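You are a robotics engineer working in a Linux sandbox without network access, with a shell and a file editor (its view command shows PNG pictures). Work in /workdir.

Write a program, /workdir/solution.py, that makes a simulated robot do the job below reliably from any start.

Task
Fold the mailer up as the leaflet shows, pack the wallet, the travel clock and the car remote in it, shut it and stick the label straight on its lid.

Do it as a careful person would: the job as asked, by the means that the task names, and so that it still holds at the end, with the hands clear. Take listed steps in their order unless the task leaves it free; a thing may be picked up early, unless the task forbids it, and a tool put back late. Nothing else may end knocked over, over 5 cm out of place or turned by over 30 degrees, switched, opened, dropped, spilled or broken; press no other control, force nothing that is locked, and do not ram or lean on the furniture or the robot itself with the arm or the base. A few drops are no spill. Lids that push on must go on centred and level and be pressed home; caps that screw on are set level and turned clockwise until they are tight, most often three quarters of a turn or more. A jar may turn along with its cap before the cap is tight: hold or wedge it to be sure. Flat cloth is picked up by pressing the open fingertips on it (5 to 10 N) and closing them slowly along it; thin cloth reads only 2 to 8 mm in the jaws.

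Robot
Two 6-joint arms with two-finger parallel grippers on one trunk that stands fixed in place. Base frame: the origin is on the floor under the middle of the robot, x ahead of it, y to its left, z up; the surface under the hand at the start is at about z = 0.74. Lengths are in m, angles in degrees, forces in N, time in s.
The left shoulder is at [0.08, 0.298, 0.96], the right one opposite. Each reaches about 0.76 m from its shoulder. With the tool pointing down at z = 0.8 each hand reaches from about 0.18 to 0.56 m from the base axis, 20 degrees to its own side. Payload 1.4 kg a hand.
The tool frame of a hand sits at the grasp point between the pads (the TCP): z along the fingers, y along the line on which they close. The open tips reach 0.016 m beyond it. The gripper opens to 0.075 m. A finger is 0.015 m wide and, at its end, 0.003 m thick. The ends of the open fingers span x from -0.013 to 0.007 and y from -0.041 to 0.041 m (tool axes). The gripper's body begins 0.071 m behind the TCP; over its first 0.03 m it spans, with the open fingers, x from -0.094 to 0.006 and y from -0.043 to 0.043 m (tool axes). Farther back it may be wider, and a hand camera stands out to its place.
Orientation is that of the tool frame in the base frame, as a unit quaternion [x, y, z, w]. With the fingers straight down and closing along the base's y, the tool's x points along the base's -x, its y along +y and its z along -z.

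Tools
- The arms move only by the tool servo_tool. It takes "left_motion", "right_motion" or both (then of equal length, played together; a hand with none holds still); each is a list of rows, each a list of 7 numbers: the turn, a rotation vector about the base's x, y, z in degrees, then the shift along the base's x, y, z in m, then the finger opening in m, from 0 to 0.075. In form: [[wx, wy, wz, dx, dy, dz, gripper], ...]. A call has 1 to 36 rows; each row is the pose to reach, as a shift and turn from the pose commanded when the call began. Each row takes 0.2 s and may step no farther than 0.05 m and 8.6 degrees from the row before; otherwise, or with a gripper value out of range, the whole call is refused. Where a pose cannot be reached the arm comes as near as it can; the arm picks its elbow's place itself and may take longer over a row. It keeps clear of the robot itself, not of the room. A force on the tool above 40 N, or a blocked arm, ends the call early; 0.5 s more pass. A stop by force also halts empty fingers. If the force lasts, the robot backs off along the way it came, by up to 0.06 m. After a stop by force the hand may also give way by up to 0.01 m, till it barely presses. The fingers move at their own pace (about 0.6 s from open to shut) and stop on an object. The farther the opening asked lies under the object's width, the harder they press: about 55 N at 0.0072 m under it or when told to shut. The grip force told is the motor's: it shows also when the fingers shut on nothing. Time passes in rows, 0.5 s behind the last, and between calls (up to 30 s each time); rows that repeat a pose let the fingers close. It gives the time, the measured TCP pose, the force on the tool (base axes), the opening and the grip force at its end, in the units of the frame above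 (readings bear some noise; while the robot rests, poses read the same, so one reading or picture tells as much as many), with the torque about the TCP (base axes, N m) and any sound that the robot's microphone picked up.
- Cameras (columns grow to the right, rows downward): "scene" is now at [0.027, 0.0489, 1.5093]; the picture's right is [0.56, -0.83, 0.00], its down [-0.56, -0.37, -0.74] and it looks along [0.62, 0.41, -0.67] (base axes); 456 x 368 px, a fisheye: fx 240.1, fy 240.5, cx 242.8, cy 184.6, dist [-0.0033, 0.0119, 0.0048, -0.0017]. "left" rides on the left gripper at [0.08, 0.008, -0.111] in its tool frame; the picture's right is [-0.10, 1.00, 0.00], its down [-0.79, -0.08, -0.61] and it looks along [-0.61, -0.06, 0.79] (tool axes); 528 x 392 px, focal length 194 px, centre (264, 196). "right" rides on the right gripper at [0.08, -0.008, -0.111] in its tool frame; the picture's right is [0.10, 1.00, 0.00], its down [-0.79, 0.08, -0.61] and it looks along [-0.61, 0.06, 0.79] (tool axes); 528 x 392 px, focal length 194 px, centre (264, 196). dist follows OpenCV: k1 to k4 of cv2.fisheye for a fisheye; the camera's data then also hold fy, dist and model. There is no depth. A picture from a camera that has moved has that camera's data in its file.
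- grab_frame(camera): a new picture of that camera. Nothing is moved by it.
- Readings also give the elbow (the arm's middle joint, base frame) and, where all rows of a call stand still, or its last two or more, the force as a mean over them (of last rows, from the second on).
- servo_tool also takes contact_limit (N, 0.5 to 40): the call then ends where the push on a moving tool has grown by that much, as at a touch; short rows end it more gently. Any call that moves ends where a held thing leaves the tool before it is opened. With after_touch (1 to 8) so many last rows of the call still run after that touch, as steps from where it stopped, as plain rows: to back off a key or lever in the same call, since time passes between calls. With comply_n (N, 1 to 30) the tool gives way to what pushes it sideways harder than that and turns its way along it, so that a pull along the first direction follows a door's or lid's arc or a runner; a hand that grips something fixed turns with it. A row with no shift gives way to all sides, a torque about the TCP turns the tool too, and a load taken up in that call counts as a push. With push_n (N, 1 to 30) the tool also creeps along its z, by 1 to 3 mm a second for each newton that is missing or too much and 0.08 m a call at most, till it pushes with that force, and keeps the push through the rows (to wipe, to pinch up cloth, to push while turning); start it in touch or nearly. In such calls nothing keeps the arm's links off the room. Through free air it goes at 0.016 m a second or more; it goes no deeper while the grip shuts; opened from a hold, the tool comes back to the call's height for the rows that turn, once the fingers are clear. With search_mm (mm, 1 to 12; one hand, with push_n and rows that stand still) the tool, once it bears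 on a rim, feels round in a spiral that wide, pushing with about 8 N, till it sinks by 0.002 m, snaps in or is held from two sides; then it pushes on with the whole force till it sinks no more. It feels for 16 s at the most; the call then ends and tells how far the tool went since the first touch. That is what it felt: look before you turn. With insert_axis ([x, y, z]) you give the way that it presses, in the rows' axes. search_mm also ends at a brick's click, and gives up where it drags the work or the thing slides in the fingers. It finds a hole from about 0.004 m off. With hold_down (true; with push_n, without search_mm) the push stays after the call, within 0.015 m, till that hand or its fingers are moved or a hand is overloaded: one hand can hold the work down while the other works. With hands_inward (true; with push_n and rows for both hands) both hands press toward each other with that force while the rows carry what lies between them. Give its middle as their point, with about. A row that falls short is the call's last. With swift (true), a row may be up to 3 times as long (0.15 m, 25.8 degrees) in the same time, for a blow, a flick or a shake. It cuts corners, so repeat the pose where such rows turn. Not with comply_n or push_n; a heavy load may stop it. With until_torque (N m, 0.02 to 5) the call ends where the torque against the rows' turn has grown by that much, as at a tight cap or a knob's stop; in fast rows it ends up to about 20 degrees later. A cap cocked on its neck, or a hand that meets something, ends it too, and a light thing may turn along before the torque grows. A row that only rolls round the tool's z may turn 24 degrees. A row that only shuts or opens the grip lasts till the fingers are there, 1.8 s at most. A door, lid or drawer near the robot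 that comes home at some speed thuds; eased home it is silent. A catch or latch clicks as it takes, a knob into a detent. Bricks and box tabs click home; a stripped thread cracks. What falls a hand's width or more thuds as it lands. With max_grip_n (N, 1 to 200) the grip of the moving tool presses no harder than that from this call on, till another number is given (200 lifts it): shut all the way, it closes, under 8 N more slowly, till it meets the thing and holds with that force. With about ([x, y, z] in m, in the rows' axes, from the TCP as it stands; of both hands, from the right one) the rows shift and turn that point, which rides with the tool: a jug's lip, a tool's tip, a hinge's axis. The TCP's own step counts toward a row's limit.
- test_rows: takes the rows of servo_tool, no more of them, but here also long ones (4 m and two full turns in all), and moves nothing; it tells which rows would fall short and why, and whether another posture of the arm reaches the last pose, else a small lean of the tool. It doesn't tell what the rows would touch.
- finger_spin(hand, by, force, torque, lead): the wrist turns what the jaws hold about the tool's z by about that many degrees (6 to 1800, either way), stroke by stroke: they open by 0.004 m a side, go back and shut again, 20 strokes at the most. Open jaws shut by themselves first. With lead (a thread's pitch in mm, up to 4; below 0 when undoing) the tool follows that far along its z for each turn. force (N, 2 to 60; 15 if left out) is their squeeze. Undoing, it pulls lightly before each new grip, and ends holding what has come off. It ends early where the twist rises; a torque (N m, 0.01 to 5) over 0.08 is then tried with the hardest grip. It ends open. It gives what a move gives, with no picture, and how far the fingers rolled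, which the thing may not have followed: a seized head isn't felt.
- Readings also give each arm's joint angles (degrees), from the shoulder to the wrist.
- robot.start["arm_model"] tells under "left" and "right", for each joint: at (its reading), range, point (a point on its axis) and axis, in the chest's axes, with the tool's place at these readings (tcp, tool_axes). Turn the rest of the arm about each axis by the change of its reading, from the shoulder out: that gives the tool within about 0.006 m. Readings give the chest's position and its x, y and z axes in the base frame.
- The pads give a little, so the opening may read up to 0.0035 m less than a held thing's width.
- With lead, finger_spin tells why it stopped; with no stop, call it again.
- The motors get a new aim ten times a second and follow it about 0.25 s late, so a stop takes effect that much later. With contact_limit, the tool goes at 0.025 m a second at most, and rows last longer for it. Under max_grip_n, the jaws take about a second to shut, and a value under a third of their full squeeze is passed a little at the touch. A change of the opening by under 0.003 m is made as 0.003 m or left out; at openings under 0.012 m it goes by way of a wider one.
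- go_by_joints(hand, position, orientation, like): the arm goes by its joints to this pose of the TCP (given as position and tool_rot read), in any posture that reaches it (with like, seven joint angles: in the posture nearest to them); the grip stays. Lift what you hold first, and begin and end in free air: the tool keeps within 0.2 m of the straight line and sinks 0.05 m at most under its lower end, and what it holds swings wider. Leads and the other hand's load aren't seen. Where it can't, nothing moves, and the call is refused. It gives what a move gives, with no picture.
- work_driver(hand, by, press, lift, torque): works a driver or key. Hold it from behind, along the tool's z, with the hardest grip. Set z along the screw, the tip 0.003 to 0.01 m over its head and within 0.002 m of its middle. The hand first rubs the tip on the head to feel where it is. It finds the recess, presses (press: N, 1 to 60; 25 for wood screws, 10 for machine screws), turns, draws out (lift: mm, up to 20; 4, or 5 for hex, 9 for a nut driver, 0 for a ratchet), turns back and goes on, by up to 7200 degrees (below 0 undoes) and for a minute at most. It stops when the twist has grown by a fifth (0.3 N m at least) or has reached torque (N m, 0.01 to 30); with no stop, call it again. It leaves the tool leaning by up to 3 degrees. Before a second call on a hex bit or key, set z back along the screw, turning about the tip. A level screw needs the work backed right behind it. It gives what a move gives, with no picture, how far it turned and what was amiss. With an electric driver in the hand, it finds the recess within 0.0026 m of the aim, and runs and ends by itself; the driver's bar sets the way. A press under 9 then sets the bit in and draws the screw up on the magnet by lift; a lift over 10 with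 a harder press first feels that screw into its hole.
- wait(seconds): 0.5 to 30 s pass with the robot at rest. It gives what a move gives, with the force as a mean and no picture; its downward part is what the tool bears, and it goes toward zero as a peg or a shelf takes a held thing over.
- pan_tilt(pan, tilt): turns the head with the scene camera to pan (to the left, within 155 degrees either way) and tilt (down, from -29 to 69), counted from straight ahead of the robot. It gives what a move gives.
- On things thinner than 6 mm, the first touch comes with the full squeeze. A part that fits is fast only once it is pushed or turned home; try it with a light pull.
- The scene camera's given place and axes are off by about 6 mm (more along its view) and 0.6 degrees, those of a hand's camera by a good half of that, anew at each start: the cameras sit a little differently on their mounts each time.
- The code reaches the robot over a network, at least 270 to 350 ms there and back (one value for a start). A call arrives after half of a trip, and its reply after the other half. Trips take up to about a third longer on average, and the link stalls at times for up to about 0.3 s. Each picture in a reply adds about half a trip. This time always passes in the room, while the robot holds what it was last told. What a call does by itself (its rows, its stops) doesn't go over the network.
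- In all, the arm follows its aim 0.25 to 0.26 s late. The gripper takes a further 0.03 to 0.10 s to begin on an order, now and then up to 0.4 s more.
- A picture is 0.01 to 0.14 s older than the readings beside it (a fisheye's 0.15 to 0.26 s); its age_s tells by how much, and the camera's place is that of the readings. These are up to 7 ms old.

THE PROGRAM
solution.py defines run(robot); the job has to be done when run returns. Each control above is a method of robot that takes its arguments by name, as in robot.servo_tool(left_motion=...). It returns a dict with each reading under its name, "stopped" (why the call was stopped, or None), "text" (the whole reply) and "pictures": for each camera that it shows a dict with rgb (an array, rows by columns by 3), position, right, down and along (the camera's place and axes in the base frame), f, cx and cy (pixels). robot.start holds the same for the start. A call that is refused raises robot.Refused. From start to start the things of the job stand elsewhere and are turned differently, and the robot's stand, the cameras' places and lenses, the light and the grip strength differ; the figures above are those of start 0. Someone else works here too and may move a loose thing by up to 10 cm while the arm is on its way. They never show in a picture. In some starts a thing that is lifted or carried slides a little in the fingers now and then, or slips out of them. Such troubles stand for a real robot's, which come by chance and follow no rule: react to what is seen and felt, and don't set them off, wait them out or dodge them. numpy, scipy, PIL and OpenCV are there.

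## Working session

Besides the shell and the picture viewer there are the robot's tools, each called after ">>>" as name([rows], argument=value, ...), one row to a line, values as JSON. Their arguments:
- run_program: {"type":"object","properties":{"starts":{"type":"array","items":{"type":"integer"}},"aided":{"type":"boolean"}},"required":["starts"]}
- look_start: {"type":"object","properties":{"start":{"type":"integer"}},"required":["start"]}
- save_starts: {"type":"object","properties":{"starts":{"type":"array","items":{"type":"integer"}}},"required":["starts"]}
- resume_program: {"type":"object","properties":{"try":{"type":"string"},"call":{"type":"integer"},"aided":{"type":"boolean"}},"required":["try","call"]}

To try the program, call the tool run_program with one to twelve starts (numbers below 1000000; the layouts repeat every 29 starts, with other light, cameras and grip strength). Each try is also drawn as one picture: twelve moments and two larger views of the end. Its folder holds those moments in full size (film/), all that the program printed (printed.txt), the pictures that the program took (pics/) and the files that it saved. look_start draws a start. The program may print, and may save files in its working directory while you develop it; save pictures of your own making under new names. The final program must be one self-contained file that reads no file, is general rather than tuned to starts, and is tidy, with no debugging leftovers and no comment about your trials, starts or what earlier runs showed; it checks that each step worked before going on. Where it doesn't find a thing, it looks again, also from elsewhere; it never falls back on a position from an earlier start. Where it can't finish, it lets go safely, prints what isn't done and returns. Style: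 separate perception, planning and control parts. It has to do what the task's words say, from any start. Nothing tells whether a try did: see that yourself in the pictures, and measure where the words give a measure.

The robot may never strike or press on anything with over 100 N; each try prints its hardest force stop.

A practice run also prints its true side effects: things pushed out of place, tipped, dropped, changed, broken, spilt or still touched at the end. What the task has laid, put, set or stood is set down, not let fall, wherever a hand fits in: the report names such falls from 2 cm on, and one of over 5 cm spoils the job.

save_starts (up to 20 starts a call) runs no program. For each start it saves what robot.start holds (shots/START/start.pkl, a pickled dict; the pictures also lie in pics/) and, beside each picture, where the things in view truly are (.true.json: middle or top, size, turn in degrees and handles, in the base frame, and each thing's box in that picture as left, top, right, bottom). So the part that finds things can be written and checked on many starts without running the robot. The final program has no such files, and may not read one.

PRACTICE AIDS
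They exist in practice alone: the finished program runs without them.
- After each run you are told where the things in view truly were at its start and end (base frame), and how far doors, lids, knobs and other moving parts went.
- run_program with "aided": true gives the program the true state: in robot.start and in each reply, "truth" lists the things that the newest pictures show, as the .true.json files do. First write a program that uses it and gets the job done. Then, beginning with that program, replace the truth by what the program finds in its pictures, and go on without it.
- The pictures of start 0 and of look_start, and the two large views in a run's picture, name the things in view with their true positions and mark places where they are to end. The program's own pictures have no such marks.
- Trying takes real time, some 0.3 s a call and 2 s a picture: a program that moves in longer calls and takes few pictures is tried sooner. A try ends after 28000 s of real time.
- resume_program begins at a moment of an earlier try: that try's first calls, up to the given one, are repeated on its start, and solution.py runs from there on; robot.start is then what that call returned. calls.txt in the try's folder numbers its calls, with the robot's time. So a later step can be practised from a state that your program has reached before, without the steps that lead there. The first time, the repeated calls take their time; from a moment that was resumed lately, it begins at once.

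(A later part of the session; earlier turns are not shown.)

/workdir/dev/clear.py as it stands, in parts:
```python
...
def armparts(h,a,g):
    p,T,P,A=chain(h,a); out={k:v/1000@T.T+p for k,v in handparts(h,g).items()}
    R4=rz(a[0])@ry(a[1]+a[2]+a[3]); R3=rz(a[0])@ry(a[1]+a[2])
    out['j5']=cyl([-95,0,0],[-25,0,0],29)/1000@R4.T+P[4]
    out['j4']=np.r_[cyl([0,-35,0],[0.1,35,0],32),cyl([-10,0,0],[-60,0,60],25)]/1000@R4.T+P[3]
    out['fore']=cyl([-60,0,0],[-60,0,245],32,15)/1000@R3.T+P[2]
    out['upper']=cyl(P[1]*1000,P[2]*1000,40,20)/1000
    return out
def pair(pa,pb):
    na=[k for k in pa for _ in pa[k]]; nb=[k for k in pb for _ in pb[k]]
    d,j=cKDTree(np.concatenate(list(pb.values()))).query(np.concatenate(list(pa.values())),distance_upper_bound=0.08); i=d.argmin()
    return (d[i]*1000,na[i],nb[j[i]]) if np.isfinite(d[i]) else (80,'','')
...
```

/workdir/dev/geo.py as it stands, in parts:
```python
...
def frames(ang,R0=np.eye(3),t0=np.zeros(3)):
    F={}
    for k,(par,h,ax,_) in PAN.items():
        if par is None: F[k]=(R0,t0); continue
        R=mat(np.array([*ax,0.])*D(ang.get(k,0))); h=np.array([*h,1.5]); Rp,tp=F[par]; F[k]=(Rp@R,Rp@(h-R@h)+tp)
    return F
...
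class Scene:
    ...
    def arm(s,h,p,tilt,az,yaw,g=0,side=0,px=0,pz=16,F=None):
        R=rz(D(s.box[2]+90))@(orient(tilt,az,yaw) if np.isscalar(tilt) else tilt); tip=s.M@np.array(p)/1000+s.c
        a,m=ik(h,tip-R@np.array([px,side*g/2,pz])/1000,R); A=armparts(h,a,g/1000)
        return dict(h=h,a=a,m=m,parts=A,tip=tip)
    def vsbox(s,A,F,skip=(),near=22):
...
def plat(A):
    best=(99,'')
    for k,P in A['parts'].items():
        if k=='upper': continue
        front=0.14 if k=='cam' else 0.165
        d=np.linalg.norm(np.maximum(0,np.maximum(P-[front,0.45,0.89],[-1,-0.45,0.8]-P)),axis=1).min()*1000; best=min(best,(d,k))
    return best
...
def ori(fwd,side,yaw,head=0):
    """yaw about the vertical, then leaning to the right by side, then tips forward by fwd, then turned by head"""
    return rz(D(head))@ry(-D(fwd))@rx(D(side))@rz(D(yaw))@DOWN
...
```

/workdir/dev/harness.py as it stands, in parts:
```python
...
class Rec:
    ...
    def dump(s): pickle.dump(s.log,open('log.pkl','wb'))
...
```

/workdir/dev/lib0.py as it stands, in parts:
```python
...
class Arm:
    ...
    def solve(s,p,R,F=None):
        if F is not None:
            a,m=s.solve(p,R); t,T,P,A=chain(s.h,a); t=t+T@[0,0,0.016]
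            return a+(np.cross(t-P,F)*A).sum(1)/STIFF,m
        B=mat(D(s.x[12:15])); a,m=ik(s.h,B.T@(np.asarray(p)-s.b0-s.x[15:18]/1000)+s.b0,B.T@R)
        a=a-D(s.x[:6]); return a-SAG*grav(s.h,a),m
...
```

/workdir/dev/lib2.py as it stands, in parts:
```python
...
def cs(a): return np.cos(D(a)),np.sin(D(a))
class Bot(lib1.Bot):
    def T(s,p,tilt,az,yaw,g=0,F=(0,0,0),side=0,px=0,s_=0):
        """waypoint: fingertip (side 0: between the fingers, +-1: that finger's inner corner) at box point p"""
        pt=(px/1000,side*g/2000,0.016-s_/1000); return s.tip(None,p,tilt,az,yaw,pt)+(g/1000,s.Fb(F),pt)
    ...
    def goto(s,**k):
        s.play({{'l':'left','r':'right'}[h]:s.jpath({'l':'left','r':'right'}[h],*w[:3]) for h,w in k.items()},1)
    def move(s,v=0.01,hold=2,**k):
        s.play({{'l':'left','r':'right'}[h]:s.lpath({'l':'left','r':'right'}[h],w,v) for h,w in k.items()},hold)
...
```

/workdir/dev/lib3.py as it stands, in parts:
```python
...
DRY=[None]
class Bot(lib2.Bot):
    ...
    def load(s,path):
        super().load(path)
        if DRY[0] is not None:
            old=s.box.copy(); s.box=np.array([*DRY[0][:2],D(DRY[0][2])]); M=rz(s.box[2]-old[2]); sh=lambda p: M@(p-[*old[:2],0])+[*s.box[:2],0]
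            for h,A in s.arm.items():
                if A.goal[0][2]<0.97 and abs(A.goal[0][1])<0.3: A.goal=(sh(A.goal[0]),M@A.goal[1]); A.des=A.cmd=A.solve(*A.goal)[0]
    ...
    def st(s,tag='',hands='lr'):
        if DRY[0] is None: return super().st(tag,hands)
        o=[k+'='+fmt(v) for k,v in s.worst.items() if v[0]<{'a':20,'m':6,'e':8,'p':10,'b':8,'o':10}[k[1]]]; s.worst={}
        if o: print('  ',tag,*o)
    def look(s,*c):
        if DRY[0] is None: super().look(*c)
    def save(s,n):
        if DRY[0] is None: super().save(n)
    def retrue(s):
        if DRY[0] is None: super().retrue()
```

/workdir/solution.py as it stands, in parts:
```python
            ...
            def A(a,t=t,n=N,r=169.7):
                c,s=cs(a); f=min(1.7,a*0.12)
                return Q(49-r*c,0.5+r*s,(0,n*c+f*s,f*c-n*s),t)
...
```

```bash
cd /workdir; cat dev/dry.py; cat > dev/t10.py <<'E'
import sys; sys.path.insert(0,'/workdir/dev')
from lib3 import *
import itertools
b=Bot(None); b.load('/workdir/runs/005_start11/cal.pkl')
def ev(box,W,ang=None,skip=()):
    b.box=np.array([box[0],box[1],D(box[2])]); S=geo.Scene(box); A={}; o={}
    for h,f in W.items():
        w=f(); arm=b.arm[h]; arm.pt=w[4]; a,m=arm.solve(w[0],w[1],w[3]); a0,m0=arm.solve(w[0],w[1])
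        A[h]=dict(h=h,a=a,parts=geo.armparts(h,a,w[2])); k=h[0]
        o[k+'m']=min(np.degrees(np.minimum(a-LO,HI-a).min()),np.degrees(a[2])-14 if m0>=0 else -99); o[k+'p']=geo.plat(A[h])[0]
        o[k+'o']=140-np.linalg.norm(fk(h,a)[0]-fk(h,a0)[0])*1000
        if ang is not None:
            a1=ik(h,w[0],w[1])[0]; o[k+'b']=S.vsbox(dict(h=h,a=a1,parts=geo.armparts(h,a1,w[2]),tip=w[0]+w[1]@[0,0,0.016]),frames(ang),skip,28)[0]
    if len(A)>1: o['aa']=geo.pair(A['left']['parts'],A['right']['parts'])[0]
    return o
BOX=[(0.40,0,-90),(0.40,0.12,-90),(0.46,0,-90),(0.46,0.12,-90)]
def worst(W,ang=None,skip=(),boxes=BOX):
    R=[ev(x,W,ang,skip) for x in boxes]; return {k:int(min(r[k] for r in R)) for k in R[0]}
if __name__=='__main__':
  P=b.P
  for x,y,fw,ln,F in [(5,100,0,-38,(4,-8,-22)),(5,80,0,-30,(4,-8,-22)),(0,80,5,-30,(4,-8,-22)),(0,80,0,-22,(4,-8,-22)),(0,80,8,-22,(4,-8,-22)),(0,80,8,-15,(2,-8,-22)),(0,80,8,-15,(2,-10,-28))]:
    for a in (0,28):
        c,s=cs(a); f=min(2,a*.12); n=14
        print(x,y,fw,ln,a,worst({'left':lambda:P([x,y,3],ori(fw,ln,-90),0,F,px=5),'right':lambda:P([35,49-169.7*c,169.7*s],ori(10,20,90),25,(0,n*c+f*s,f*c-n*s),1,0,5)}))
E
python3 dev/t10.py
```

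```text
import sys; sys.path.insert(0,'/workdir/dev'); sys.path.insert(0,'/workdir')
import lib3, solution
for box in eval(sys.argv[1]) if len(sys.argv)>1 else [(0.388,0.004,-81),(0.40,0.0,-90),(0.40,0.13,-90),(0.46,0.0,-90),(0.46,0.1,-90)]:
    print(box); lib3.DRY[0]=box; solution.run(None)
5 100 0 -38 0 {'lm': 20, 'lp': 99, 'lo': -34, 'rm': 48, 'rp': 99, 'ro': 40, 'aa': 2}
5 100 0 -38 28 {'lm': 20, 'lp': 99, 'lo': -34, 'rm': 55, 'rp': 99, 'ro': 65, 'aa': 20}
5 80 0 -30 0 {'lm': 22, 'lp': 99, 'lo': -23, 'rm': 48, 'rp': 99, 'ro': 40, 'aa': 1}
5 80 0 -30 28 {'lm': 22, 'lp': 99, 'lo': -23, 'rm': 55, 'rp': 99, 'ro': 65, 'aa': 2}
0 80 5 -30 0 {'lm': 35, 'lp': 99, 'lo': -34, 'rm': 48, 'rp': 99, 'ro': 40, 'aa': 1}
0 80 5 -30 28 {'lm': 35, 'lp': 99, 'lo': -34, 'rm': 55, 'rp': 99, 'ro': 65, 'aa': 3}
0 80 0 -22 0 {'lm': -99, 'lp': 99, 'lo': -10, 'rm': 48, 'rp': 99, 'ro': 40, 'aa': 0}
0 80 0 -22 28 {'lm': -99, 'lp': 99, 'lo': -10, 'rm': 55, 'rp': 99, 'ro': 65, 'aa': 1}
0 80 8 -22 0 {'lm': 32, 'lp': 99, 'lo': -33, 'rm': 48, 'rp': 99, 'ro': 40, 'aa': 0}
0 80 8 -22 28 {'lm': 32, 'lp': 99, 'lo': -33, 'rm': 55, 'rp': 99, 'ro': 65, 'aa': 1}
0 80 8 -15 0 {'lm': 21, 'lp': 99, 'lo': -28, 'rm': 48, 'rp': 99, 'ro': 40, 'aa': 1}
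0 80 8 -15 28 {'lm': 21, 'lp': 99, 'lo': -28, 'rm': 55, 'rp': 99, 'ro': 65, 'aa': 1}
0 80 8 -15 0 {'lm': 18, 'lp': 99, 'lo': -69, 'rm': 48, 'rp': 99, 'ro': 40, 'aa': 0}
0 80 8 -15 28 {'lm': 18, 'lp': 99, 'lo': -69, 'rm': 55, 'rp': 99, 'ro': 65, 'aa': 0}
```

```bash
cd /workdir; cat > dev/t11.py <<'E'
from t10 import *
P=b.P; rng=np.random.default_rng(0)
def score(o): return min(o['lm']*2,o['rm']*2,o['lo'],o['ro'],o['aa'],o['lp'],o['rp'])
for yaw in (-90,-75,-60,-45):
  boxes=[(0.40,0,yaw),(0.46,0.12,yaw),(0.40,0.12,yaw)]
  def f(v):
    x,y,fw,ln,yl,sd,fx,dx=v; n=16; R=[]
    for a in (0,):
        c,s=cs(a); t=2
        R.append(worst({'left':lambda:P([x,y,3],ori(fw,ln,yl),0,(fx,-9,-23),px=5),'right':lambda:P([x+dx,49-169.7*c,169.7*s],ori(10,sd,90),25,(0,n*c+t*s,t*c-n*s),1,0,5)},boxes=boxes))
    return R[0]
  v=np.array([5,100,0,-35,-90,20,3,30.]); lo=np.array([-60,80,-30,-50,-180,-10,-3,-20]); hi=np.array([60,112,30,10,0,35,4,35]); best=f(v)
  for i in range(220):
    w=np.clip(v+rng.normal(size=8)*[12,6,6,6,20,6,1,8]*(rng.random(8)<.5),lo,hi); o=f(w)
    if score(o)>=score(best): v,best=w,o
  print(yaw,v.round(),best)
E
cd dev; time python3 t11.py
```

```text
-90 [-51.  80.  -5. -22. -72.  32.   4.  33.] {'lm': 10, 'lp': 99, 'lo': 10, 'rm': 48, 'rp': 99, 'ro': 11, 'aa': 9}
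-75 [ -23.   81.  -11.  -14. -110.  -10.    2.   17.] {'lm': 13, 'lp': 99, 'lo': 12, 'rm': 16, 'rp': 85, 'ro': 38, 'aa': 3}
-60 [-18.  80. -22. -25. -22.  -9.   3.  35.] {'lm': 14, 'lp': 99, 'lo': 25, 'rm': 47, 'rp': 93, 'ro': 24, 'aa': 24}
-45 [-36. 112. -28. -39. -59.  35.  -1.  15.] {'lm': 47, 'lp': 99, 'lo': 9, 'rm': 5, 'rp': 99, 'ro': 0, 'aa': 80}
real	0m18.808s
user	0m18.606s
sys	0m0.062s
```

```bash
cd /workdir; cat > solution.py <<'E'
import sys; sys.path.insert(0,'/workdir/dev')
from lib3 import *
def run(robot):
    b=Bot(robot); b.load('/workdir/runs/005_start11/cal.pkl'); P=b.P
    try:
        E=lambda s,x,z,n=0,d=0,y=-80,t=10: P([s*x,y,z],ori(10,s*t,0),25,(-s*n,0,-d),-s,0,5)
        def both(f,v=0.01,hold=0): b.move(v,hold,l=f(-1),r=f(1))
        b.goto(l=E(-1,150,60),r=E(1,150,60))
        both(lambda s:[E(s,150,10),E(s,150,1),E(s,150,1,0,1.5)])
        both(lambda s:[E(s,143,0,2,1.5),E(s,140,0,4,3),E(s,140,0,4.5,3)],0.003); b.st('caught')
        both(lambda s:[E(s,140,2,4.5),E(s,140,30,4.5)],0.005); b.st('up'); b.look('r')
        both(lambda s:[E(s,140,30,4.5,y=-110)],0.005); b.st('back')
        both(lambda s:[E(s,140,30,4.5),E(s,140,1,4.5),E(s,150,3),E(s,150,60)],0.005); b.st('down'); b.retrue()
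        for N in (10,16):
            H=lambda z,F=(0,0,0): P([-10,-80,z],ori(0,-30,-90),0,F,px=5)
            b.goto(l=H(50))
            def A(a,n=N,t=10,r=45.6):
                c,s=cs(a); f=min(2.5,a*0.16)
                return P([95+r*c,-80,0.5+r*s],ori(10,t,0),25,(-n*c-f*s,0,f*c-n*s),-1,0,5)
            b.move(l=[H(3),H(3,[2,0,-14])],r=[E(1,150,10),E(1,150,1),E(1,150,1,0,1.5)],hold=0)
            b.move(0.003,r=[E(1,143,0,2,1.5),E(1,140,0,4,3)],hold=0)
            b.move(l=[H(3,[N-4,0,-10-N])],r=[E(1,140,0,N,3)]); b.st('N')
            for a in (8,16,24,32,40):
                b.move(0.003,r=[A(a-4),A(a)],hold=0); b.st('a%d'%a,'r')
            b.move(l=[H(3,[2,0,-14])],r=[A(40,0)]); b.move(r=[A(40,0,r=60)]); b.st('rest'); b.look('r')
            b.move(r=[P([150,-80,50],ori(10,10,0),0),P([125,-80,50],ori(10,10,0),0),P([125,-80,3],ori(10,10,0),0,(0,0,-5)),P([125,-80,50],ori(10,10,0),0),E(1,150,50)]); b.move(l=[H(3),H(50)]); b.st('flat',''); b.retrue()
    finally: b.r.dump()
E
python3 dev/dry.py "[(0.388,0.004,-81)]"
```

```text
(0.388, 0.004, -81)
   N aa=5:f+/f+
   a8 aa=1:f+/f+
   a16 aa=1:f+/f+
   a24 aa=1:f+/f+
   a32 aa=3:f+/f+
   a40 aa=3:f+/f+
   rest aa=12:f+/f+
```

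>>> resume_program(try="005_start11", call=25, aided=true)

```text
start 11: the program ran to its end; ended at 136 s after 35 calls; force stops 0; side effects: none; picture: runs/040_start11/film.png
truly, at the start (base frame, m): mailer middle [0.388, 0.004, 0.741], turned -81.0 degrees; wallet middle [0.401, 0.49, 0.748], turned 153.0 degrees; mailer inside top [0.392, 0.005, 0.743], turned -81.0 degrees; travel clock middle [0.325, 0.33, 0.748], turned 50.0 degrees; car remote middle [0.535, -0.195, 0.748], turned 34.0 degrees; label middle [0.376, -0.354, 0.815], turned -106.0 degrees; mailer left inner wall middle [0.355, 0.213, 0.741], turned to -0.0 degrees (shut 90.0, open 0.0); mailer left wall top middle [0.361, 0.175, 0.741], turned to -0.0 degrees (shut 90.0, open 0.0); mailer left outer wall middle [0.367, 0.137, 0.741], turned to -0.0 degrees (shut 90.0, open 0.0); label feeder middle [0.422, -0.367, 0.777], turned -106.0 degrees; mailer left back ear middle [0.451, 0.133, 0.741], turned to 0.0 degrees (shut 90.0, open 0.0); mailer left front ear middle [0.288, 0.107, 0.741], turned to -0.0 degrees (shut 90.0, open 0.0); mailer left lid wing middle [0.534, 0.142, 0.741], turned to 0.0 degrees (shut 90.0, open 0.0); mailer back wall middle [0.471, 0.018, 0.741], turned to -0.0 degrees (shut 90.0, open 0.0); mailer front wall middle [0.305, -0.009, 0.741], turned to 0.0 degrees (shut 90.0, open 0.0); mailer lid middle [0.553, 0.031, 0.741], turned to -0.0 degrees (shut 90.0, open 0.0)
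truly, at the end (base frame, m): mailer middle [0.386, 0.004, 0.742], turned -81.0 degrees; wallet middle [0.401, 0.49, 0.748], turned 153.0 degrees; mailer inside top [0.39, 0.004, 0.743], turned -81.0 degrees; travel clock middle [0.325, 0.33, 0.748], turned 50.0 degrees; car remote middle [0.535, -0.195, 0.748], turned 34.0 degrees; label middle [0.376, -0.354, 0.815], turned -106.0 degrees; mailer right front ear middle [0.321, -0.11, 0.762], turned to 72.5 degrees (shut 90.0, open 0.0); mailer front wall middle [0.303, -0.01, 0.742], turned to 0.0 degrees (shut 90.0, open 0.0); mailer right outer wall middle [0.408, -0.128, 0.742], turned to 0.0 degrees (shut 90.0, open 0.0); mailer right wall top middle [0.414, -0.167, 0.742], turned to -0.0 degrees (shut 90.0, open 0.0); mailer left front ear middle [0.286, 0.105, 0.742], turned to 1.3 degrees (shut 90.0, open 0.0); mailer right inner wall middle [0.42, -0.204, 0.742], turned to -0.0 degrees (shut 90.0, open 0.0); mailer left outer wall middle [0.365, 0.136, 0.742], turned to 0.0 degrees (shut 90.0, open 0.0); mailer back wall middle [0.47, 0.017, 0.742], turned to -0.0 degrees (shut 90.0, open 0.0); mailer right back ear middle [0.487, -0.098, 0.742], turned to 0.0 degrees (shut 90.0, open 0.0); mailer left wall top middle [0.359, 0.174, 0.742], turned to -0.0 degrees (shut 90.0, open 0.0)
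truly, parts that move: mailer left inner wall turns from 90 (shut) to 0 (open) degrees: -0 at the start, -0 to -0 on the way, -0 at the end; mailer left wall top turns from 90 (shut) to 0 (open) degrees: -0 at the start, -0 to -0 on the way, -0 at the end; mailer left outer wall turns from 90 (shut) to 0 (open) degrees: -0 at the start, -0 to -0 on the way, 0 at the end; mailer left back ear turns from 90 (shut) to 0 (open) degrees: 0 at the start, 0 to 0 on the way, 0 at the end; mailer left front ear turns from 90 (shut) to 0 (open) degrees: -0 at the start, -0 to 3.9 on the way, 1.3 at the end; mailer left lid wing turns from 90 (shut) to 0 (open) degrees: 0 at the start, 0 to 0 on the way, 0 at the end; mailer back wall turns from 90 (shut) to 0 (open) degrees: -0 at the start, -0 to -0 on the way, -0 at the end; mailer front wall turns from 90 (shut) to 0 (open) degrees: 0 at the start, 0 to 0.1 on the way, 0 at the end
caught l [-134  -79    1] [-4  1  2] r [136 -80   1] [6 0 3]  [1 0 2] 0 0
up l [-136  -82   32] [-3  0 -1] r [135 -82  30] [ 3  1 -1] lfe=4 rfe=3 [-1 -3 22] 0 4
back l [-137 -112   32] [-5 -1  2] r [ 135 -111   31] [ 3  2 -1] lfe=4 rfe=3 [ -2 -33  22] 1 5
down l [-148  -80   61] [ 0 -1  0] r [151 -80  60] [ 0 -1 -1] lfe=1 rfe=1 [ 0 -2  2] 0 0
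N l [-10 -83   2] [-7 -1 21] r [134 -81   1] [10  1  1] lfe=1 [0 0 2] 0 0
a8 r [134 -80   9] [ 9 -1 -2] lfe=1 rfe=10 [0 0 2] 0 0
a16 r [132 -80  16] [9 0 1] lfe=1 rfe=19 [0 0 2] 0 0
a24 r [130 -81  21] [9 0 1] lfe=1 rfe=26 [0 0 2] 0 0
a32 r [126 -81  29] [10 -2  5] lfe=1 rfe=38 [0 0 2] 0 0
a40 r [121 -81  34] [ 8 -3  6] lfe=1 rfe=48 [0 0 2] 0 0
rest l [-11 -82   2] [-2  0 16] r [132 -78  43] [-1  1 -1] lfe=1 rfe=22 [0 0 2] 0 0
flat lfe=1 rfe=11 [0 0 2] 0 0
N l [-10 -84   2] [-12   0  27] r [132 -80   1] [14  1  2] lfe=1 rfe=7 [0 0 2] 0 0
a8 r [129 -80  15] [14 -3  5] lfe=1 rfe=25 [0 0 2] 0 0
a16 r [ 74 -81  31] [1 1 0] lfe=1 rfe=126 [0 0 2] 0 0
a24 r [ 67 -81  36] [ 0  4 -1] lfe=1 rfe=130 [0 0 2] 0 0
a32 r [ 67 -82  37] [1 1 0] lfe=1 rfe=128 [0 0 2] 0 0
a40 r [ 69 -85  39] [1 1 0] lfe=1 rfe=126 [0 0 2] 0 0
rest l [-11 -83   2] [-3 -1 16] r [131 -78  43] [ 0  2 -2] lfe=1 rfe=73 [0 0 2] 0 0
flat lfe=1 rfe=72 [0 0 2] 0 0
```

```bash
cd /workdir; cat > solution.py <<'E'
import sys; sys.path.insert(0,'/workdir/dev')
from lib3 import *
def run(robot):
    b=Bot(robot); b.load('/workdir/runs/005_start11/cal.pkl'); P=b.P
    def an():
        return '%.0f'%b.ang()['rfe'] if robot else ''
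    try:
        E=lambda s,x,z,n=0,d=0,y=-80,t=10: P([s*x,y,z],ori(10,s*t,0),25,(-s*n,0,-d),-s,0,5)
        H=lambda z,F=(0,0,0): P([-30,-80,z],ori(0,-30,-90),0,F,px=5)
        b.goto(l=H(50),r=E(1,150,60)); N=10
        def A(a,n=N,t=10,r=45.6):
            c,s=cs(a); f=min(2.5,a*0.16)
            return P([95+r*c,-80,0.5+r*s],ori(10,t,0),25,(-n*c-f*s,0,f*c-n*s),-1,0,5)
        b.move(l=[H(3),H(3,[2,0,-14])],r=[E(1,150,10),E(1,150,1),E(1,150,1,0,1.5)],hold=0)
        b.move(0.003,r=[E(1,143,0,2,1.5),E(1,140,0,4,3)],hold=0)
        b.move(l=[H(3,[N-4,0,-10-N])],r=[E(1,140,0,N,3)])
        b.move(0.003,r=[A(a) for a in range(4,44,4)]); print(an(),end='>')
        b.move(l=[H(3,[2,0,-14])],r=[A(40,0),A(40,0,r=60)]); print(an())
        def C(a,f=0,r=36):
            c,s=cs(a); return P([95+r*c+2*s,-80,1.5+r*s-2*c],ori(10,float(np.interp(a,[0,90],[40,10])),0),0,(-f*s,0,f*c),0,0,5)
        b.move(r=[C(8,0,65),C(5,0,60),C(5)]); a0=5
        for a,w in ((60,0),(60,10),(90,0),(90,0),(90,20),(110,0),(130,0),(150,0),(170,0),(170,10)):
            b.move(r=[C(x,3) for x in np.linspace(a0,a,8)]); print(an(),end='')
            if robot: print(np.round(rz(b.box[2]).T@b.last['right_contact_force'])[[0,2]],end='')
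            if w and robot: b.last=robot.wait(seconds=w); print('w',end='')
            a0=a*0.5-18; b.move(r=[C(x) for x in np.linspace(a,a0,8)]); print('>',an(),end=' ')
            if w and robot: b.last=robot.wait(seconds=10); b.move(r=[C(a0)]); print('>>',an(),end='')
            print()
        b.look('r')
    finally: b.r.dump()
E
python3 dev/dry.py "[(0.388,0.004,-81)]" | tail -3
```

```text
>  
>  
>  
```

>>> resume_program(try="005_start11", call=25, aided=true)

```text
start 11: the program ran to its end; ended at 222 s after 37 calls; force stops 0; side effects: post box front is still touched; picture: runs/041_start11/film.png
truly, at the start (base frame, m): mailer middle [0.388, 0.004, 0.741], turned -81.0 degrees; wallet middle [0.401, 0.49, 0.748], turned 153.0 degrees; mailer inside top [0.392, 0.005, 0.743], turned -81.0 degrees; travel clock middle [0.325, 0.33, 0.748], turned 50.0 degrees; car remote middle [0.535, -0.195, 0.748], turned 34.0 degrees; label middle [0.376, -0.354, 0.815], turned -106.0 degrees; mailer left inner wall middle [0.355, 0.213, 0.741], turned to -0.0 degrees (shut 90.0, open 0.0); mailer left wall top middle [0.361, 0.175, 0.741], turned to -0.0 degrees (shut 90.0, open 0.0); mailer left outer wall middle [0.367, 0.137, 0.741], turned to -0.0 degrees (shut 90.0, open 0.0); label feeder middle [0.422, -0.367, 0.777], turned -106.0 degrees; mailer left back ear middle [0.451, 0.133, 0.741], turned to 0.0 degrees (shut 90.0, open 0.0); mailer left front ear middle [0.288, 0.107, 0.741], turned to -0.0 degrees (shut 90.0, open 0.0); mailer left lid wing middle [0.534, 0.142, 0.741], turned to 0.0 degrees (shut 90.0, open 0.0); mailer back wall middle [0.471, 0.018, 0.741], turned to -0.0 degrees (shut 90.0, open 0.0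); mailer front wall middle [0.305, -0.009, 0.741], turned to 0.0 degrees (shut 90.0, open 0.0); mailer lid middle [0.553, 0.031, 0.741], turned to -0.0 degrees (shut 90.0, open 0.0)
truly, at the end (base frame, m): mailer middle [0.388, 0.004, 0.742], turned -81.0 degrees; wallet middle [0.401, 0.49, 0.748], turned 153.0 degrees; mailer inside top [0.392, 0.005, 0.743], turned -81.0 degrees; travel clock middle [0.325, 0.33, 0.748], turned 50.0 degrees; car remote middle [0.535, -0.195, 0.748], turned 34.0 degrees; label middle [0.376, -0.354, 0.815], turned -106.0 degrees; mailer right front ear middle [0.32, -0.097, 0.762], turned to 103.5 degrees (shut 90.0, open 0.0); mailer front wall middle [0.305, -0.009, 0.741], turned to -0.0 degrees (shut 90.0, open 0.0); mailer left front ear middle [0.288, 0.106, 0.742], turned to 0.0 degrees (shut 90.0, open 0.0); mailer right outer wall middle [0.409, -0.128, 0.742], turned to -0.0 degrees (shut 90.0, open 0.0); mailer right wall top middle [0.415, -0.166, 0.742], turned to -0.0 degrees (shut 90.0, open 0.0); mailer left outer wall middle [0.367, 0.137, 0.742], turned to 0.0 degrees (shut 90.0, open 0.0); mailer right inner wall middle [0.421, -0.204, 0.742], turned to -0.0 degrees (shut 90.0, open 0.0); mailer left wall top middle [0.361, 0.175, 0.742], turned to -0.0 degrees (shut 90.0, open 0.0); mailer right back ear middle [0.488, -0.098, 0.742], turned to -0.0 degrees (shut 90.0, open 0.0); mailer back wall middle [0.472, 0.018, 0.742], turned to -0.0 degrees (shut 90.0, open 0.0)
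truly, parts that move: mailer left inner wall turns from 90 (shut) to 0 (open) degrees: -0 at the start, -0 to -0 on the way, -0 at the end; mailer left wall top turns from 90 (shut) to 0 (open) degrees: -0 at the start, -0 to -0 on the way, -0 at the end; mailer left outer wall turns from 90 (shut) to 0 (open) degrees: -0 at the start, -0 to -0 on the way, 0 at the end; mailer left back ear turns from 90 (shut) to 0 (open) degrees: 0 at the start, 0 to 0 on the way, 0 at the end; mailer left front ear turns from 90 (shut) to 0 (open) degrees: -0 at the start, -0 to -0 on the way, 0 at the end; mailer left lid wing turns from 90 (shut) to 0 (open) degrees: 0 at the start, 0 to 0 on the way, 0 at the end; mailer back wall turns from 90 (shut) to 0 (open) degrees: -0 at the start, -0 to -0 on the way, -0 at the end; mailer front wall turns from 90 (shut) to 0 (open) degrees: 0 at the start, 0 to 0 on the way, -0 at the end
48>22
74[ 1. -2.]> 37 
76[ 1. -2.]w> 44 >> 44
103[1. 1.]> 52 
104[2. 0.]> 56 
104[2. 2.]w> 61 >> 61
121[ 2. -0.]> 66 
135[1. 1.]> 73 
152[0. 1.]> 82 
172[1. 2.]> 94 
172[1. 2.]w> 104 >> 104
```

```bash
cd /workdir; cat > solution.py <<'E'
import sys; sys.path.insert(0,'/workdir/dev')
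from lib3 import *
I=lambda a,x,y: float(np.interp(a,x,y))
def run(robot):
    b=Bot(robot); b.load('/workdir/runs/005_start11/cal.pkl'); P=b.P
    try:
        E=lambda x,z,n=0,d=0: P([x,-80,z],ori(10,10,0),25,(-n,0,-d),-1,0,5)
        H=lambda x,y,z,F=(0,0,0),fw=0,ln=-30: P([x,y,z],ori(fw,ln,-90),0,F,px=5)
        b.goto(l=H(-30,-80,50),r=E(150,60)); N=10
        def A(a,n=N,t=10,r=45.6):
            c,s=cs(a); f=min(2.5,a*0.16)
            return P([95+r*c,-80,0.5+r*s],ori(10,t,0),25,(-n*c-f*s,0,f*c-n*s),-1,0,5)
        b.move(l=[H(-30,-80,3),H(-30,-80,3,[2,0,-14])],r=[E(150,10),E(150,1),E(150,1,0,1.5)],hold=0)
        b.move(0.003,r=[E(143,0,2,1.5),E(140,0,4,3)],hold=0)
        b.move(l=[H(-30,-80,3,[N-4,0,-10-N])],r=[E(140,0,N,3)])
        b.move(0.003,r=[A(a) for a in range(4,44,4)])
        b.move(l=[H(-30,-80,3,[2,0,-14])],r=[A(40,0),A(40,0,r=70)]); b.st('ear','')
        S=lambda x,y,z,F=(0,0,0),t=28,sd=20: P([x,y,z],ori(t,sd,90),0,F,px=5)
        b.move(0.02,l=[H(-30,-80,3),H(-30,-80,30),H(5,95,30),H(5,95,3),H(5,95,3,[3,0,-13])],r=[A(40,0,r=90)]); b.goto(r=S(128,-135,40)); b.st('hold')
        b.move(0.005,r=[S(128,-130,3.5),S(128,-100,3.5,(0,1,0))]); b.st('scoop','r')
        b.move(0.008,r=[S(100,-103,4,(0,1,0)),S(45,-103,4,(0,1,0))]); b.st('slide','r'); b.look('l')
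        def M(a,f=1.5):
            c,s=cs(a); return S(45,49-152*c,4+152*s,(0,f*(s+.5),f*c))
        b.move(r=[M(a) for a in range(4,50,5)],hold=10); b.st('mirror')
        b.move(r=[M(a,0.5) for a in range(45,-1,-5)]); b.st('back','r')
        b.move(l=[H(5,95,3),H(5,95,40),H(-50,22,40,ln=-35),H(-50,22,3,ln=-35),H(-50,22,3,[4,-1,-17],ln=-35)]); b.st('floor'); b.look('l')
        def W(a,f=3):
            c,s=cs(a); r=I(a,[0,40],[54,58]); return S(45,-49-r*c-3*s,1.5+r*s-3*c+5*(a<1),(0,f*s+I(a,[0,30],[2,0]),f*c),I(a,[0,60],[28,22]))
        for a0,a1 in((0,40),(40,90),(90,140)):
            b.move(0.006,r=[W(a) for a in range(a0+5,a1+1,5)]); b.st('fw%d'%a1)
        if robot: b.last=b.r.wait(seconds=10)
        b.move(r=[W(a,0) for a in range(135,59,-5)]); b.st('fw rest'); b.look('scene'); b.save('fw')
    finally: b.r.dump()
E
python3 dev/dry.py "[(0.388,0.004,-81),(0.42,0.1,-90)]"
```

```text
(0.388, 0.004, -81)
   hold rp=0:rail
   scoop rp=2:rail
(0.42, 0.1, -90)
   fw140 aa=20:rail/f+
```

```bash
cd /workdir; python3 - <<'E'
s=open('solution.py').read()
s=s.replace("""        E=lambda x,z""","""        G=lambda z,F=(0,0,0): P([0,30,z],ori(0,0,0),70,F)
        b.goto(r=G(50)); b.move(r=[G(3),G(3,(0,0,-8))]); b.box=np.array([0.425,0.04,D(-90)])
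        b.move(r=[G(3,(0,0,-8))]); b.move(r=[G(3),G(50)]); b.st('drag','r'); b.retrue(); b.move(0.03,r=[P([200,-80,80],ori(10,10,0),25)])
        E=lambda x,z""")
open('solution.py','w').write(s)
E
python3 dev/dry.py "[(0.388,0.004,-81)]"
```

```text
(0.388, 0.004, -81)Traceback (most recent call last):
  File "/workdir/dev/dry.py", line 4, in <module>
    print(box); lib3.DRY[0]=box; solution.run(None)
                                 ~~~~~~~~~~~~^^^^^^
  File "/workdir/solution.py", line 9, in run
    b.move(r=[G(3,(0,0,-8))]); b.move(r=[G(3),G(50)]); b.st('drag','r'); b.retrue(); b.move(0.03,r=[P([200,-80,80],ori(10,10,0),25)])
    ~~~~~~^^^^^^^^^^^^^^^^^^^
  File "/workdir/dev/lib2.py", line 25, in move
    s.play({{'l':'left','r':'right'}[h]:s.lpath({'l':'left','r':'right'}[h],w,v) for h,w in k.items()},hold)
                                        ~~~~~~~^^^^^^^^^^^^^^^^^^^^^^^^^^^^^^^^^
  File "/workdir/dev/lib2.py", line 20, in lpath
    out+=super().lpath(h,[wp],v,w,g)
         ~~~~~~~~~~~~~^^^^^^^^^^^^^^
  File "/workdir/dev/lib1.py", line 24, in lpath
    if m<0: raise RuntimeError('UNREACHABLE %s %s %s'%(h,p,np.degrees(a).round()))
            ^^^^^^^^^^^^^^^^^^^^^^^^^^^^^^^^^^^^^^^^^^^^^^^^^^^^^^^^^^^^^^^^^^^^^^
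RuntimeError: UNREACHABLE right [0.455 0.04  0.759] [39. 89. 14. 78.  2. 33.]
```

>>> resume_program(try="005_start11", call=25, aided=true)

```text
start 11: the program crashed; ended at 65 s after 2 calls; force stops 0; side effects: post box is still touched; picture: runs/042_start11/film.png
truly, at the start (base frame, m): mailer middle [0.388, 0.004, 0.741], turned -81.0 degrees; wallet middle [0.401, 0.49, 0.748], turned 153.0 degrees; mailer inside top [0.392, 0.005, 0.743], turned -81.0 degrees; travel clock middle [0.325, 0.33, 0.748], turned 50.0 degrees; car remote middle [0.535, -0.195, 0.748], turned 34.0 degrees; label middle [0.376, -0.354, 0.815], turned -106.0 degrees; mailer left inner wall middle [0.355, 0.213, 0.741], turned to -0.0 degrees (shut 90.0, open 0.0); mailer left wall top middle [0.361, 0.175, 0.741], turned to -0.0 degrees (shut 90.0, open 0.0); mailer left outer wall middle [0.367, 0.137, 0.741], turned to -0.0 degrees (shut 90.0, open 0.0); label feeder middle [0.422, -0.367, 0.777], turned -106.0 degrees; mailer left back ear middle [0.451, 0.133, 0.741], turned to 0.0 degrees (shut 90.0, open 0.0); mailer left front ear middle [0.288, 0.107, 0.741], turned to -0.0 degrees (shut 90.0, open 0.0); mailer left lid wing middle [0.534, 0.142, 0.741], turned to 0.0 degrees (shut 90.0, open 0.0); mailer back wall middle [0.471, 0.018, 0.741], turned to -0.0 degrees (shut 90.0, open 0.0); mailer front wall middle [0.305, -0.009, 0.741], turned to 0.0 degrees (shut 90.0, open 0.0); mailer lid middle [0.553, 0.031, 0.741], turned to -0.0 degrees (shut 90.0, open 0.0)
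truly, at the end (base frame, m): mailer middle [0.388, 0.004, 0.741], turned -81.0 degrees; wallet middle [0.401, 0.49, 0.748], turned 153.0 degrees; mailer inside top [0.392, 0.005, 0.743], turned -81.0 degrees; travel clock middle [0.325, 0.33, 0.748], turned 50.0 degrees; car remote middle [0.535, -0.195, 0.748], turned 34.0 degrees; label middle [0.376, -0.354, 0.815], turned -106.0 degrees; mailer back wall middle [0.471, 0.018, 0.741], turned to 0.0 degrees (shut 90.0, open 0.0); mailer front wall middle [0.305, -0.009, 0.741], turned to -0.0 degrees (shut 90.0, open 0.0); mailer right back ear middle [0.488, -0.098, 0.742], turned to 0.0 degrees (shut 90.0, open 0.0); mailer left back ear middle [0.452, 0.133, 0.742], turned to 0.0 degrees (shut 90.0, open 0.0); mailer right outer wall middle [0.409, -0.128, 0.741], turned to 0.0 degrees (shut 90.0, open 0.0); mailer lid middle [0.553, 0.031, 0.741], turned to -0.0 degrees (shut 90.0, open 0.0); mailer left outer wall middle [0.367, 0.137, 0.742], turned to 0.0 degrees (shut 90.0, open 0.0); mailer right front ear middle [0.324, -0.124, 0.742], turned to -0.0 degrees (shut 90.0, open 0.0); mailer left front ear middle [0.288, 0.107, 0.741], turned to 0.0 degrees (shut 90.0, open 0.0); mailer right wall top middle [0.415, -0.166, 0.742], turned to -0.0 degrees (shut 90.0, open 0.0)
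truly, parts that move: mailer left inner wall turns from 90 (shut) to 0 (open) degrees: -0 at the start, -0 to -0 on the way, -0 at the end; mailer left wall top turns from 90 (shut) to 0 (open) degrees: -0 at the start, -0 to -0 on the way, -0 at the end; mailer left outer wall turns from 90 (shut) to 0 (open) degrees: -0 at the start, -0 to -0 on the way, 0 at the end; mailer left back ear turns from 90 (shut) to 0 (open) degrees: 0 at the start, 0 to 0 on the way, 0 at the end; mailer left front ear turns from 90 (shut) to 0 (open) degrees: -0 at the start, -0 to -0 on the way, 0 at the end; mailer left lid wing turns from 90 (shut) to 0 (open) degrees: 0 at the start, 0 to 0 on the way, 0 at the end; mailer back wall turns from 90 (shut) to 0 (open) degrees: -0 at the start, -0 to -0 on the way, 0 at the end; mailer front wall turns from 90 (shut) to 0 (open) degrees: 0 at the start, 0 to 0 on the way, -0 at the end
Traceback (most recent call last):
  File "solution.py", line 9, in run
    b.move(r=[G(3,(0,0,-8))]); b.move(r=[G(3),G(50)]); b.st('drag','r'); b.retrue(); b.move(0.03,r=[P([200,-80,80],ori(10,10,0),25)])
    ~~~~~~^^^^^^^^^^^^^^^^^^^
  File "/workdir/dev/lib2.py", line 25, in move
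    s.play({{'l':'left','r':'right'}[h]:s.lpath({'l':'left','r':'right'}[h],w,v) for h,w in k.items()},hold)
                                        ~~~~~~~^^^^^^^^^^^^^^^^^^^^^^^^^^^^^^^^^
  File "/workdir/dev/lib2.py", line 20, in lpath
    out+=super().lpath(h,[wp],v,w,g)
         ~~~~~~~~~~~~~^^^^^^^^^^^^^^
  File "/workdir/dev/lib1.py", line 24, in lpath
    if m<0: raise RuntimeError('UNREACHABLE %s %s %s'%(h,p,np.degrees(a).round()))
            ^^^^^^^^^^^^^^^^^^^^^^^^^^^^^^^^^^^^^^^^^^^^^^^^^^^^^^^^^^^^^^^^^^^^^^
RuntimeError: UNREACHABLE right [0.455 0.04  0.759] [39. 89. 14. 78.  2. 33.]
```

```bash
cd /workdir; sed -i 's/P(\[0,30,z\],ori(0,0,0),70,F)/P([0,10,z],ori(15,0,0),70,F,px=5)/' solution.py; python3 dev/dry.py "[(0.388,0.004,-81)]" 2>&1 | tail -5
```

```text
(0.388, 0.004, -81)
```

>>> resume_program(try="005_start11", call=25, aided=true)

```text
start 11: the program ran to its end; ended at 155 s after 26 calls; force stops 0; side effects: post box is still touched; picture: runs/043_start11/film.png
truly, at the start (base frame, m): mailer middle [0.388, 0.004, 0.741], turned -81.0 degrees; wallet middle [0.401, 0.49, 0.748], turned 153.0 degrees; mailer inside top [0.392, 0.005, 0.743], turned -81.0 degrees; travel clock middle [0.325, 0.33, 0.748], turned 50.0 degrees; car remote middle [0.535, -0.195, 0.748], turned 34.0 degrees; label middle [0.376, -0.354, 0.815], turned -106.0 degrees; mailer left inner wall middle [0.355, 0.213, 0.741], turned to -0.0 degrees (shut 90.0, open 0.0); mailer left wall top middle [0.361, 0.175, 0.741], turned to -0.0 degrees (shut 90.0, open 0.0); mailer left outer wall middle [0.367, 0.137, 0.741], turned to -0.0 degrees (shut 90.0, open 0.0); label feeder middle [0.422, -0.367, 0.777], turned -106.0 degrees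; mailer left back ear middle [0.451, 0.133, 0.741], turned to 0.0 degrees (shut 90.0, open 0.0); mailer left front ear middle [0.288, 0.107, 0.741], turned to -0.0 degrees (shut 90.0, open 0.0); mailer left lid wing middle [0.534, 0.142, 0.741], turned to 0.0 degrees (shut 90.0, open 0.0); mailer back wall middle [0.471, 0.018, 0.741], turned to -0.0 degrees (shut 90.0, open 0.0); mailer front wall middle [0.305, -0.009, 0.741], turned to 0.0 degrees (shut 90.0, open 0.0); mailer lid middle [0.553, 0.031, 0.741], turned to -0.0 degrees (shut 90.0, open 0.0)
truly, at the end (base frame, m): mailer middle [0.424, 0.046, 0.741], turned -97.0 degrees; wallet middle [0.401, 0.49, 0.748], turned 153.0 degrees; mailer inside top [0.428, 0.045, 0.743], turned -97.0 degrees; travel clock middle [0.325, 0.33, 0.748], turned 50.0 degrees; car remote middle [0.535, -0.195, 0.748], turned 34.0 degrees; mailer right front ear middle [0.329, -0.056, 0.754], turned to 36.5 degrees (shut 90.0, open 0.0); mailer front wall middle [0.341, 0.056, 0.742], turned to 0.0 degrees (shut 90.0, open 0.0); mailer back wall middle [0.508, 0.036, 0.741], turned to -0.0 degrees (shut 90.0, open 0.0); mailer left outer wall middle [0.44, 0.179, 0.742], turned to 0.2 degrees (shut 90.0, open 0.0); mailer left front ear middle [0.356, 0.171, 0.742], turned to 0.0 degrees (shut 90.0, open 0.0); mailer right outer wall middle [0.408, -0.087, 0.742], turned to 0.2 degrees (shut 90.0, open 0.0); mailer left back ear middle [0.521, 0.151, 0.742], turned to 0.1 degrees (shut 90.0, open 0.0); mailer right back ear middle [0.493, -0.08, 0.742], turned to 0.1 degrees (shut 90.0, open 0.0); mailer left inner wall middle [0.449, 0.255, 0.742], turned to -0.0 degrees (shut 90.0, open 0.0); mailer lid middle [0.591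, 0.026, 0.742], turned to 0.1 degrees (shut 90.0, open 0.0); mailer left lid wing middle [0.603, 0.138, 0.742], turned to 0.0 degrees (shut 90.0, open 0.0)
truly, parts that move: mailer left inner wall turns from 90 (shut) to 0 (open) degrees: -0 at the start, -0 to -0 on the way, -0 at the end; mailer left wall top turns from 90 (shut) to 0 (open) degrees: -0 at the start, -0 to -0 on the way, -0 at the end; mailer left outer wall turns from 90 (shut) to 0 (open) degrees: -0 at the start, -0 to 0.2 on the way, 0.2 at the end; mailer left back ear turns from 90 (shut) to 0 (open) degrees: 0 at the start, 0 to 0.1 on the way, 0.1 at the end; mailer left front ear turns from 90 (shut) to 0 (open) degrees: -0 at the start, -0 to -0 on the way, 0 at the end; mailer left lid wing turns from 90 (shut) to 0 (open) degrees: 0 at the start, 0 to 0 on the way, 0 at the end; mailer back wall turns from 90 (shut) to 0 (open) degrees: -0 at the start, -0 to 0.1 on the way, -0 at the end; mailer front wall turns from 90 (shut) to 0 (open) degrees: 0 at the start, 0 to 0.1 on the way, 0 at the end
drag r [ 0  9 50] [ 1 -1 -1]  [ 19 -21   1] 7 0
ear rfe=21 [0 0 2] 0 0
hold l [ 5 92  1] [-4 -3 15] r [ 129 -125   46] [-2  1  0] rfe=21 [0 0 2] 0 0
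scoop r [ 131 -108    1] [ 2 -9  7] rfe=18 [0 0 2] 0 0
slide r [ 124 -108    1] [13 -4 10] rfe=12 [-2  3  2] -1 0
mirror l [  6 108   1] [-3  0 13] r [ 42 -39 130] [ 1 -1  0] rfe=39 [-22  24   2] -14 0
back r [  44 -100    6] [1 0 2] rfe=36 [-22  24   2] -14 0
floor l [-50  18   1] [-5  0 20] r [  44 -101    6] [0 0 1] rfe=36 [-22  23   1] -14 0
fw40 l [-50  18   1] [-5  1 19] r [ 37 -78  52] [ 0 -1 -1] rfe=36 [-22  23   1] -14 0
fw90 l [-50  18   1] [-4  1 19] r [ 44 -35  71] [ 1 -2  0] rfe=36 [-22  23   1] -14 0
fw140 l [-50  18   1] [-5  0 19] r [49 -3 38] [ 2 -3  1] rfe=36 [-22  23   1] -14 0
fw rest l [-50  18   1] [-4  0 19] r [ 46 -82  49] [-1  2  0] rfe=36 [-22  23   1] -14 0
CHECKPOINT fw 51
```

```bash
cd /workdir; cat > dev/lib4.py <<'E'
from lib3 import *
import lib3
I=lambda a,x,y: float(np.interp(a,x,y))
class Side:
    """waypoints written for the right hand working, mirrored for s=-1; w = worker, h = holder"""
    def __init__(z,b,s): z.b=b; z.s=s; z.n={'w':'r' if s>0 else 'l','h':'l' if s>0 else 'r'}
    def P(z,p,fwd,lean,yaw,g=0,F=(0,0,0),side=0,px=0,d=0,head=0):
        s=z.s; return z.b.P([s*p[0],p[1],p[2]],ori(fwd,s*lean,s*yaw,s*head),g,(s*F[0],F[1],F[2]),s*side,d,px)
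    def move(z,v=0.01,hold=2,**k): z.b.move(v,hold,**{z.n[a]:w for a,w in k.items()})
    def goto(z,**k): z.b.goto(**{z.n[a]:w for a,w in k.items()})
    def H(z,x,y,h,F=(0,0,0),fw=0,ln=-30,yaw=-90): return z.P([x,y,h],fw,ln,yaw,0,F,px=5)
def wait(b,t):
    if DRY[0] is None: b.last=b.r.wait(seconds=t)
E
cat > solution.py <<'E'
import sys; sys.path.insert(0,'/workdir/dev')
from lib4 import *
def run(robot):
    b=Bot(robot); b.load('/workdir/runs/005_start11/cal.pkl'); R,L=Side(b,1),Side(b,-1)
    try:
        G=lambda S,z,F=(0,0,0): S.P([140,0,z],10,10,90,0,F,px=5)
        b.goto(l=G(L,50),r=G(R,50)); b.move(l=[G(L,3),G(L,3,(0,0,-5))],r=[G(R,3),G(R,3,(0,0,-5))]); b.box=np.array([0.425,0.04,D(-90)])
        b.move(l=[G(L,3,(0,0,-5))],r=[G(R,3,(0,0,-5))]); b.st('drag'); b.move(l=[G(L,3),G(L,50)],r=[G(R,3),G(R,50)]); b.retrue()
        S=L; H=S.H; N=10
        E=lambda x,z,n=0,d=0: S.P([x,-80,z],10,10,0,25,(-n,0,-d),-1,5)
        S.goto(h=H(-30,-80,50),w=E(150,60))
        def A(a,n=N,t=10,r=45.6):
            c,s=cs(a); f=min(2,a*0.16)
            return S.P([95+r*c,-80,0.5+r*s],10,t,0,25,(-n*c-f*s,0,f*c-n*s),-1,5)
        S.move(h=[H(-30,-80,3),H(-30,-80,3,[2,0,-14])],w=[E(150,10),E(150,1),E(150,1,0,1.5)],hold=0)
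        S.move(0.003,w=[E(143,0,2,1.5),E(140,0,4,3)],hold=0)
        S.move(h=[H(-30,-80,3,[N-4,0,-10-N])],w=[E(140,0,N,3)])
        S.move(0.003,w=[A(a) for a in range(4,52,4)]); b.st('peak','')
        S.move(h=[H(-30,-80,3,[2,0,-14])],w=[A(48,0),A(48,0,r=70)]); b.st('ear','')
        K=lambda x,z,g,ln=50: S.P([x,-82,z],10,ln,0,g,(0,0,0),-1,5)
        S.move(w=[K(160,30,30,30),K(155,5,30),K(124,5,30),K(118,15,30)]); b.st('under','l')
        S.move(h=[H(-30,-80,3),H(-30,-80,40)]); S.move(w=[K(118,45,30)]); b.st('lift','l'); b.look('scene')
        S=R; H=S.H
        C=lambda y,z,F=(0,0,0),t=28,sd=20: S.P([45,y,z],t,sd,90,0,F,px=5)
        S.goto(w=C(-140,50)); S.move(0.006,w=[C(-135,5),C(-103,5)]); b.st('scoop','r')
        L.move(w=[K(118,20,30),K(160,20,30),K(160,90,30,30)]); b.st('left','r'); b.retrue()
        S.goto(h=H(5,95,50)); S.move(h=[H(5,95,3),H(5,95,3,[3,0,-13])]); b.st('hold')
        def M(a,f=1.5):
            c,s=cs(a); return C(49-152*c,4+152*s,(0,f*(s+.5),f*c))
        b.move(r=[M(a) for a in range(4,50,5)],hold=10); b.st('mirror')
        b.move(r=[M(a,0.5) for a in range(45,-1,-5)]); b.st('back','r')
        b.move(l=[H(5,95,3),H(5,95,40),H(-50,22,40,ln=-35),H(-50,22,3,ln=-35),H(-50,22,3,[4,-1,-17],ln=-35)]); b.st('floor'); b.look('l')
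        def W(a,f=3):
            c,s=cs(a); r=I(a,[0,40],[54,58]); return C(-49-r*c-3*s,1.5+r*s-3*c+5*(a<1),(0,f*s+I(a,[0,30],[2,0]),f*c),I(a,[0,60],[28,22]))
        for a0,a1 in((0,40),(40,90),(90,140)):
            b.move(0.006,r=[W(a) for a in range(a0+5,a1+1,5)]); b.st('fw%d'%a1)
        wait(b,10)
        b.move(r=[W(a,0) for a in range(135,59,-5)]); b.st('fw rest'); b.look('scene'); b.save('fw')
    finally: b.r.dump()
E
python3 dev/dry.py "[(0.388,0.004,-81)]" 2>&1 | tail
```

```text
  File "/workdir/dev/lib2.py", line 25, in move
    s.play({{'l':'left','r':'right'}[h]:s.lpath({'l':'left','r':'right'}[h],w,v) for h,w in k.items()},hold)
                                        ~~~~~~~^^^^^^^^^^^^^^^^^^^^^^^^^^^^^^^^^
  File "/workdir/dev/lib2.py", line 20, in lpath
    out+=super().lpath(h,[wp],v,w,g)
         ~~~~~~~~~~~~~^^^^^^^^^^^^^^
  File "/workdir/dev/lib1.py", line 24, in lpath
    if m<0: raise RuntimeError('UNREACHABLE %s %s %s'%(h,p,np.degrees(a).round()))
            ^^^^^^^^^^^^^^^^^^^^^^^^^^^^^^^^^^^^^^^^^^^^^^^^^^^^^^^^^^^^^^^^^^^^^^
RuntimeError: UNREACHABLE left [ 0.344 -0.081  0.782] [-54.  84.  14. 102. -25. -59.]
```

```bash
cd /workdir; sed -i 's/K=lambda x,z,g,ln=50: S.P/K=lambda x,z,g,ln=50: L.P/' solution.py; python3 dev/dry.py "[(0.388,0.004,-81)]" 2>&1 | tail
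```

```text
(0.388, 0.004, -81)
```

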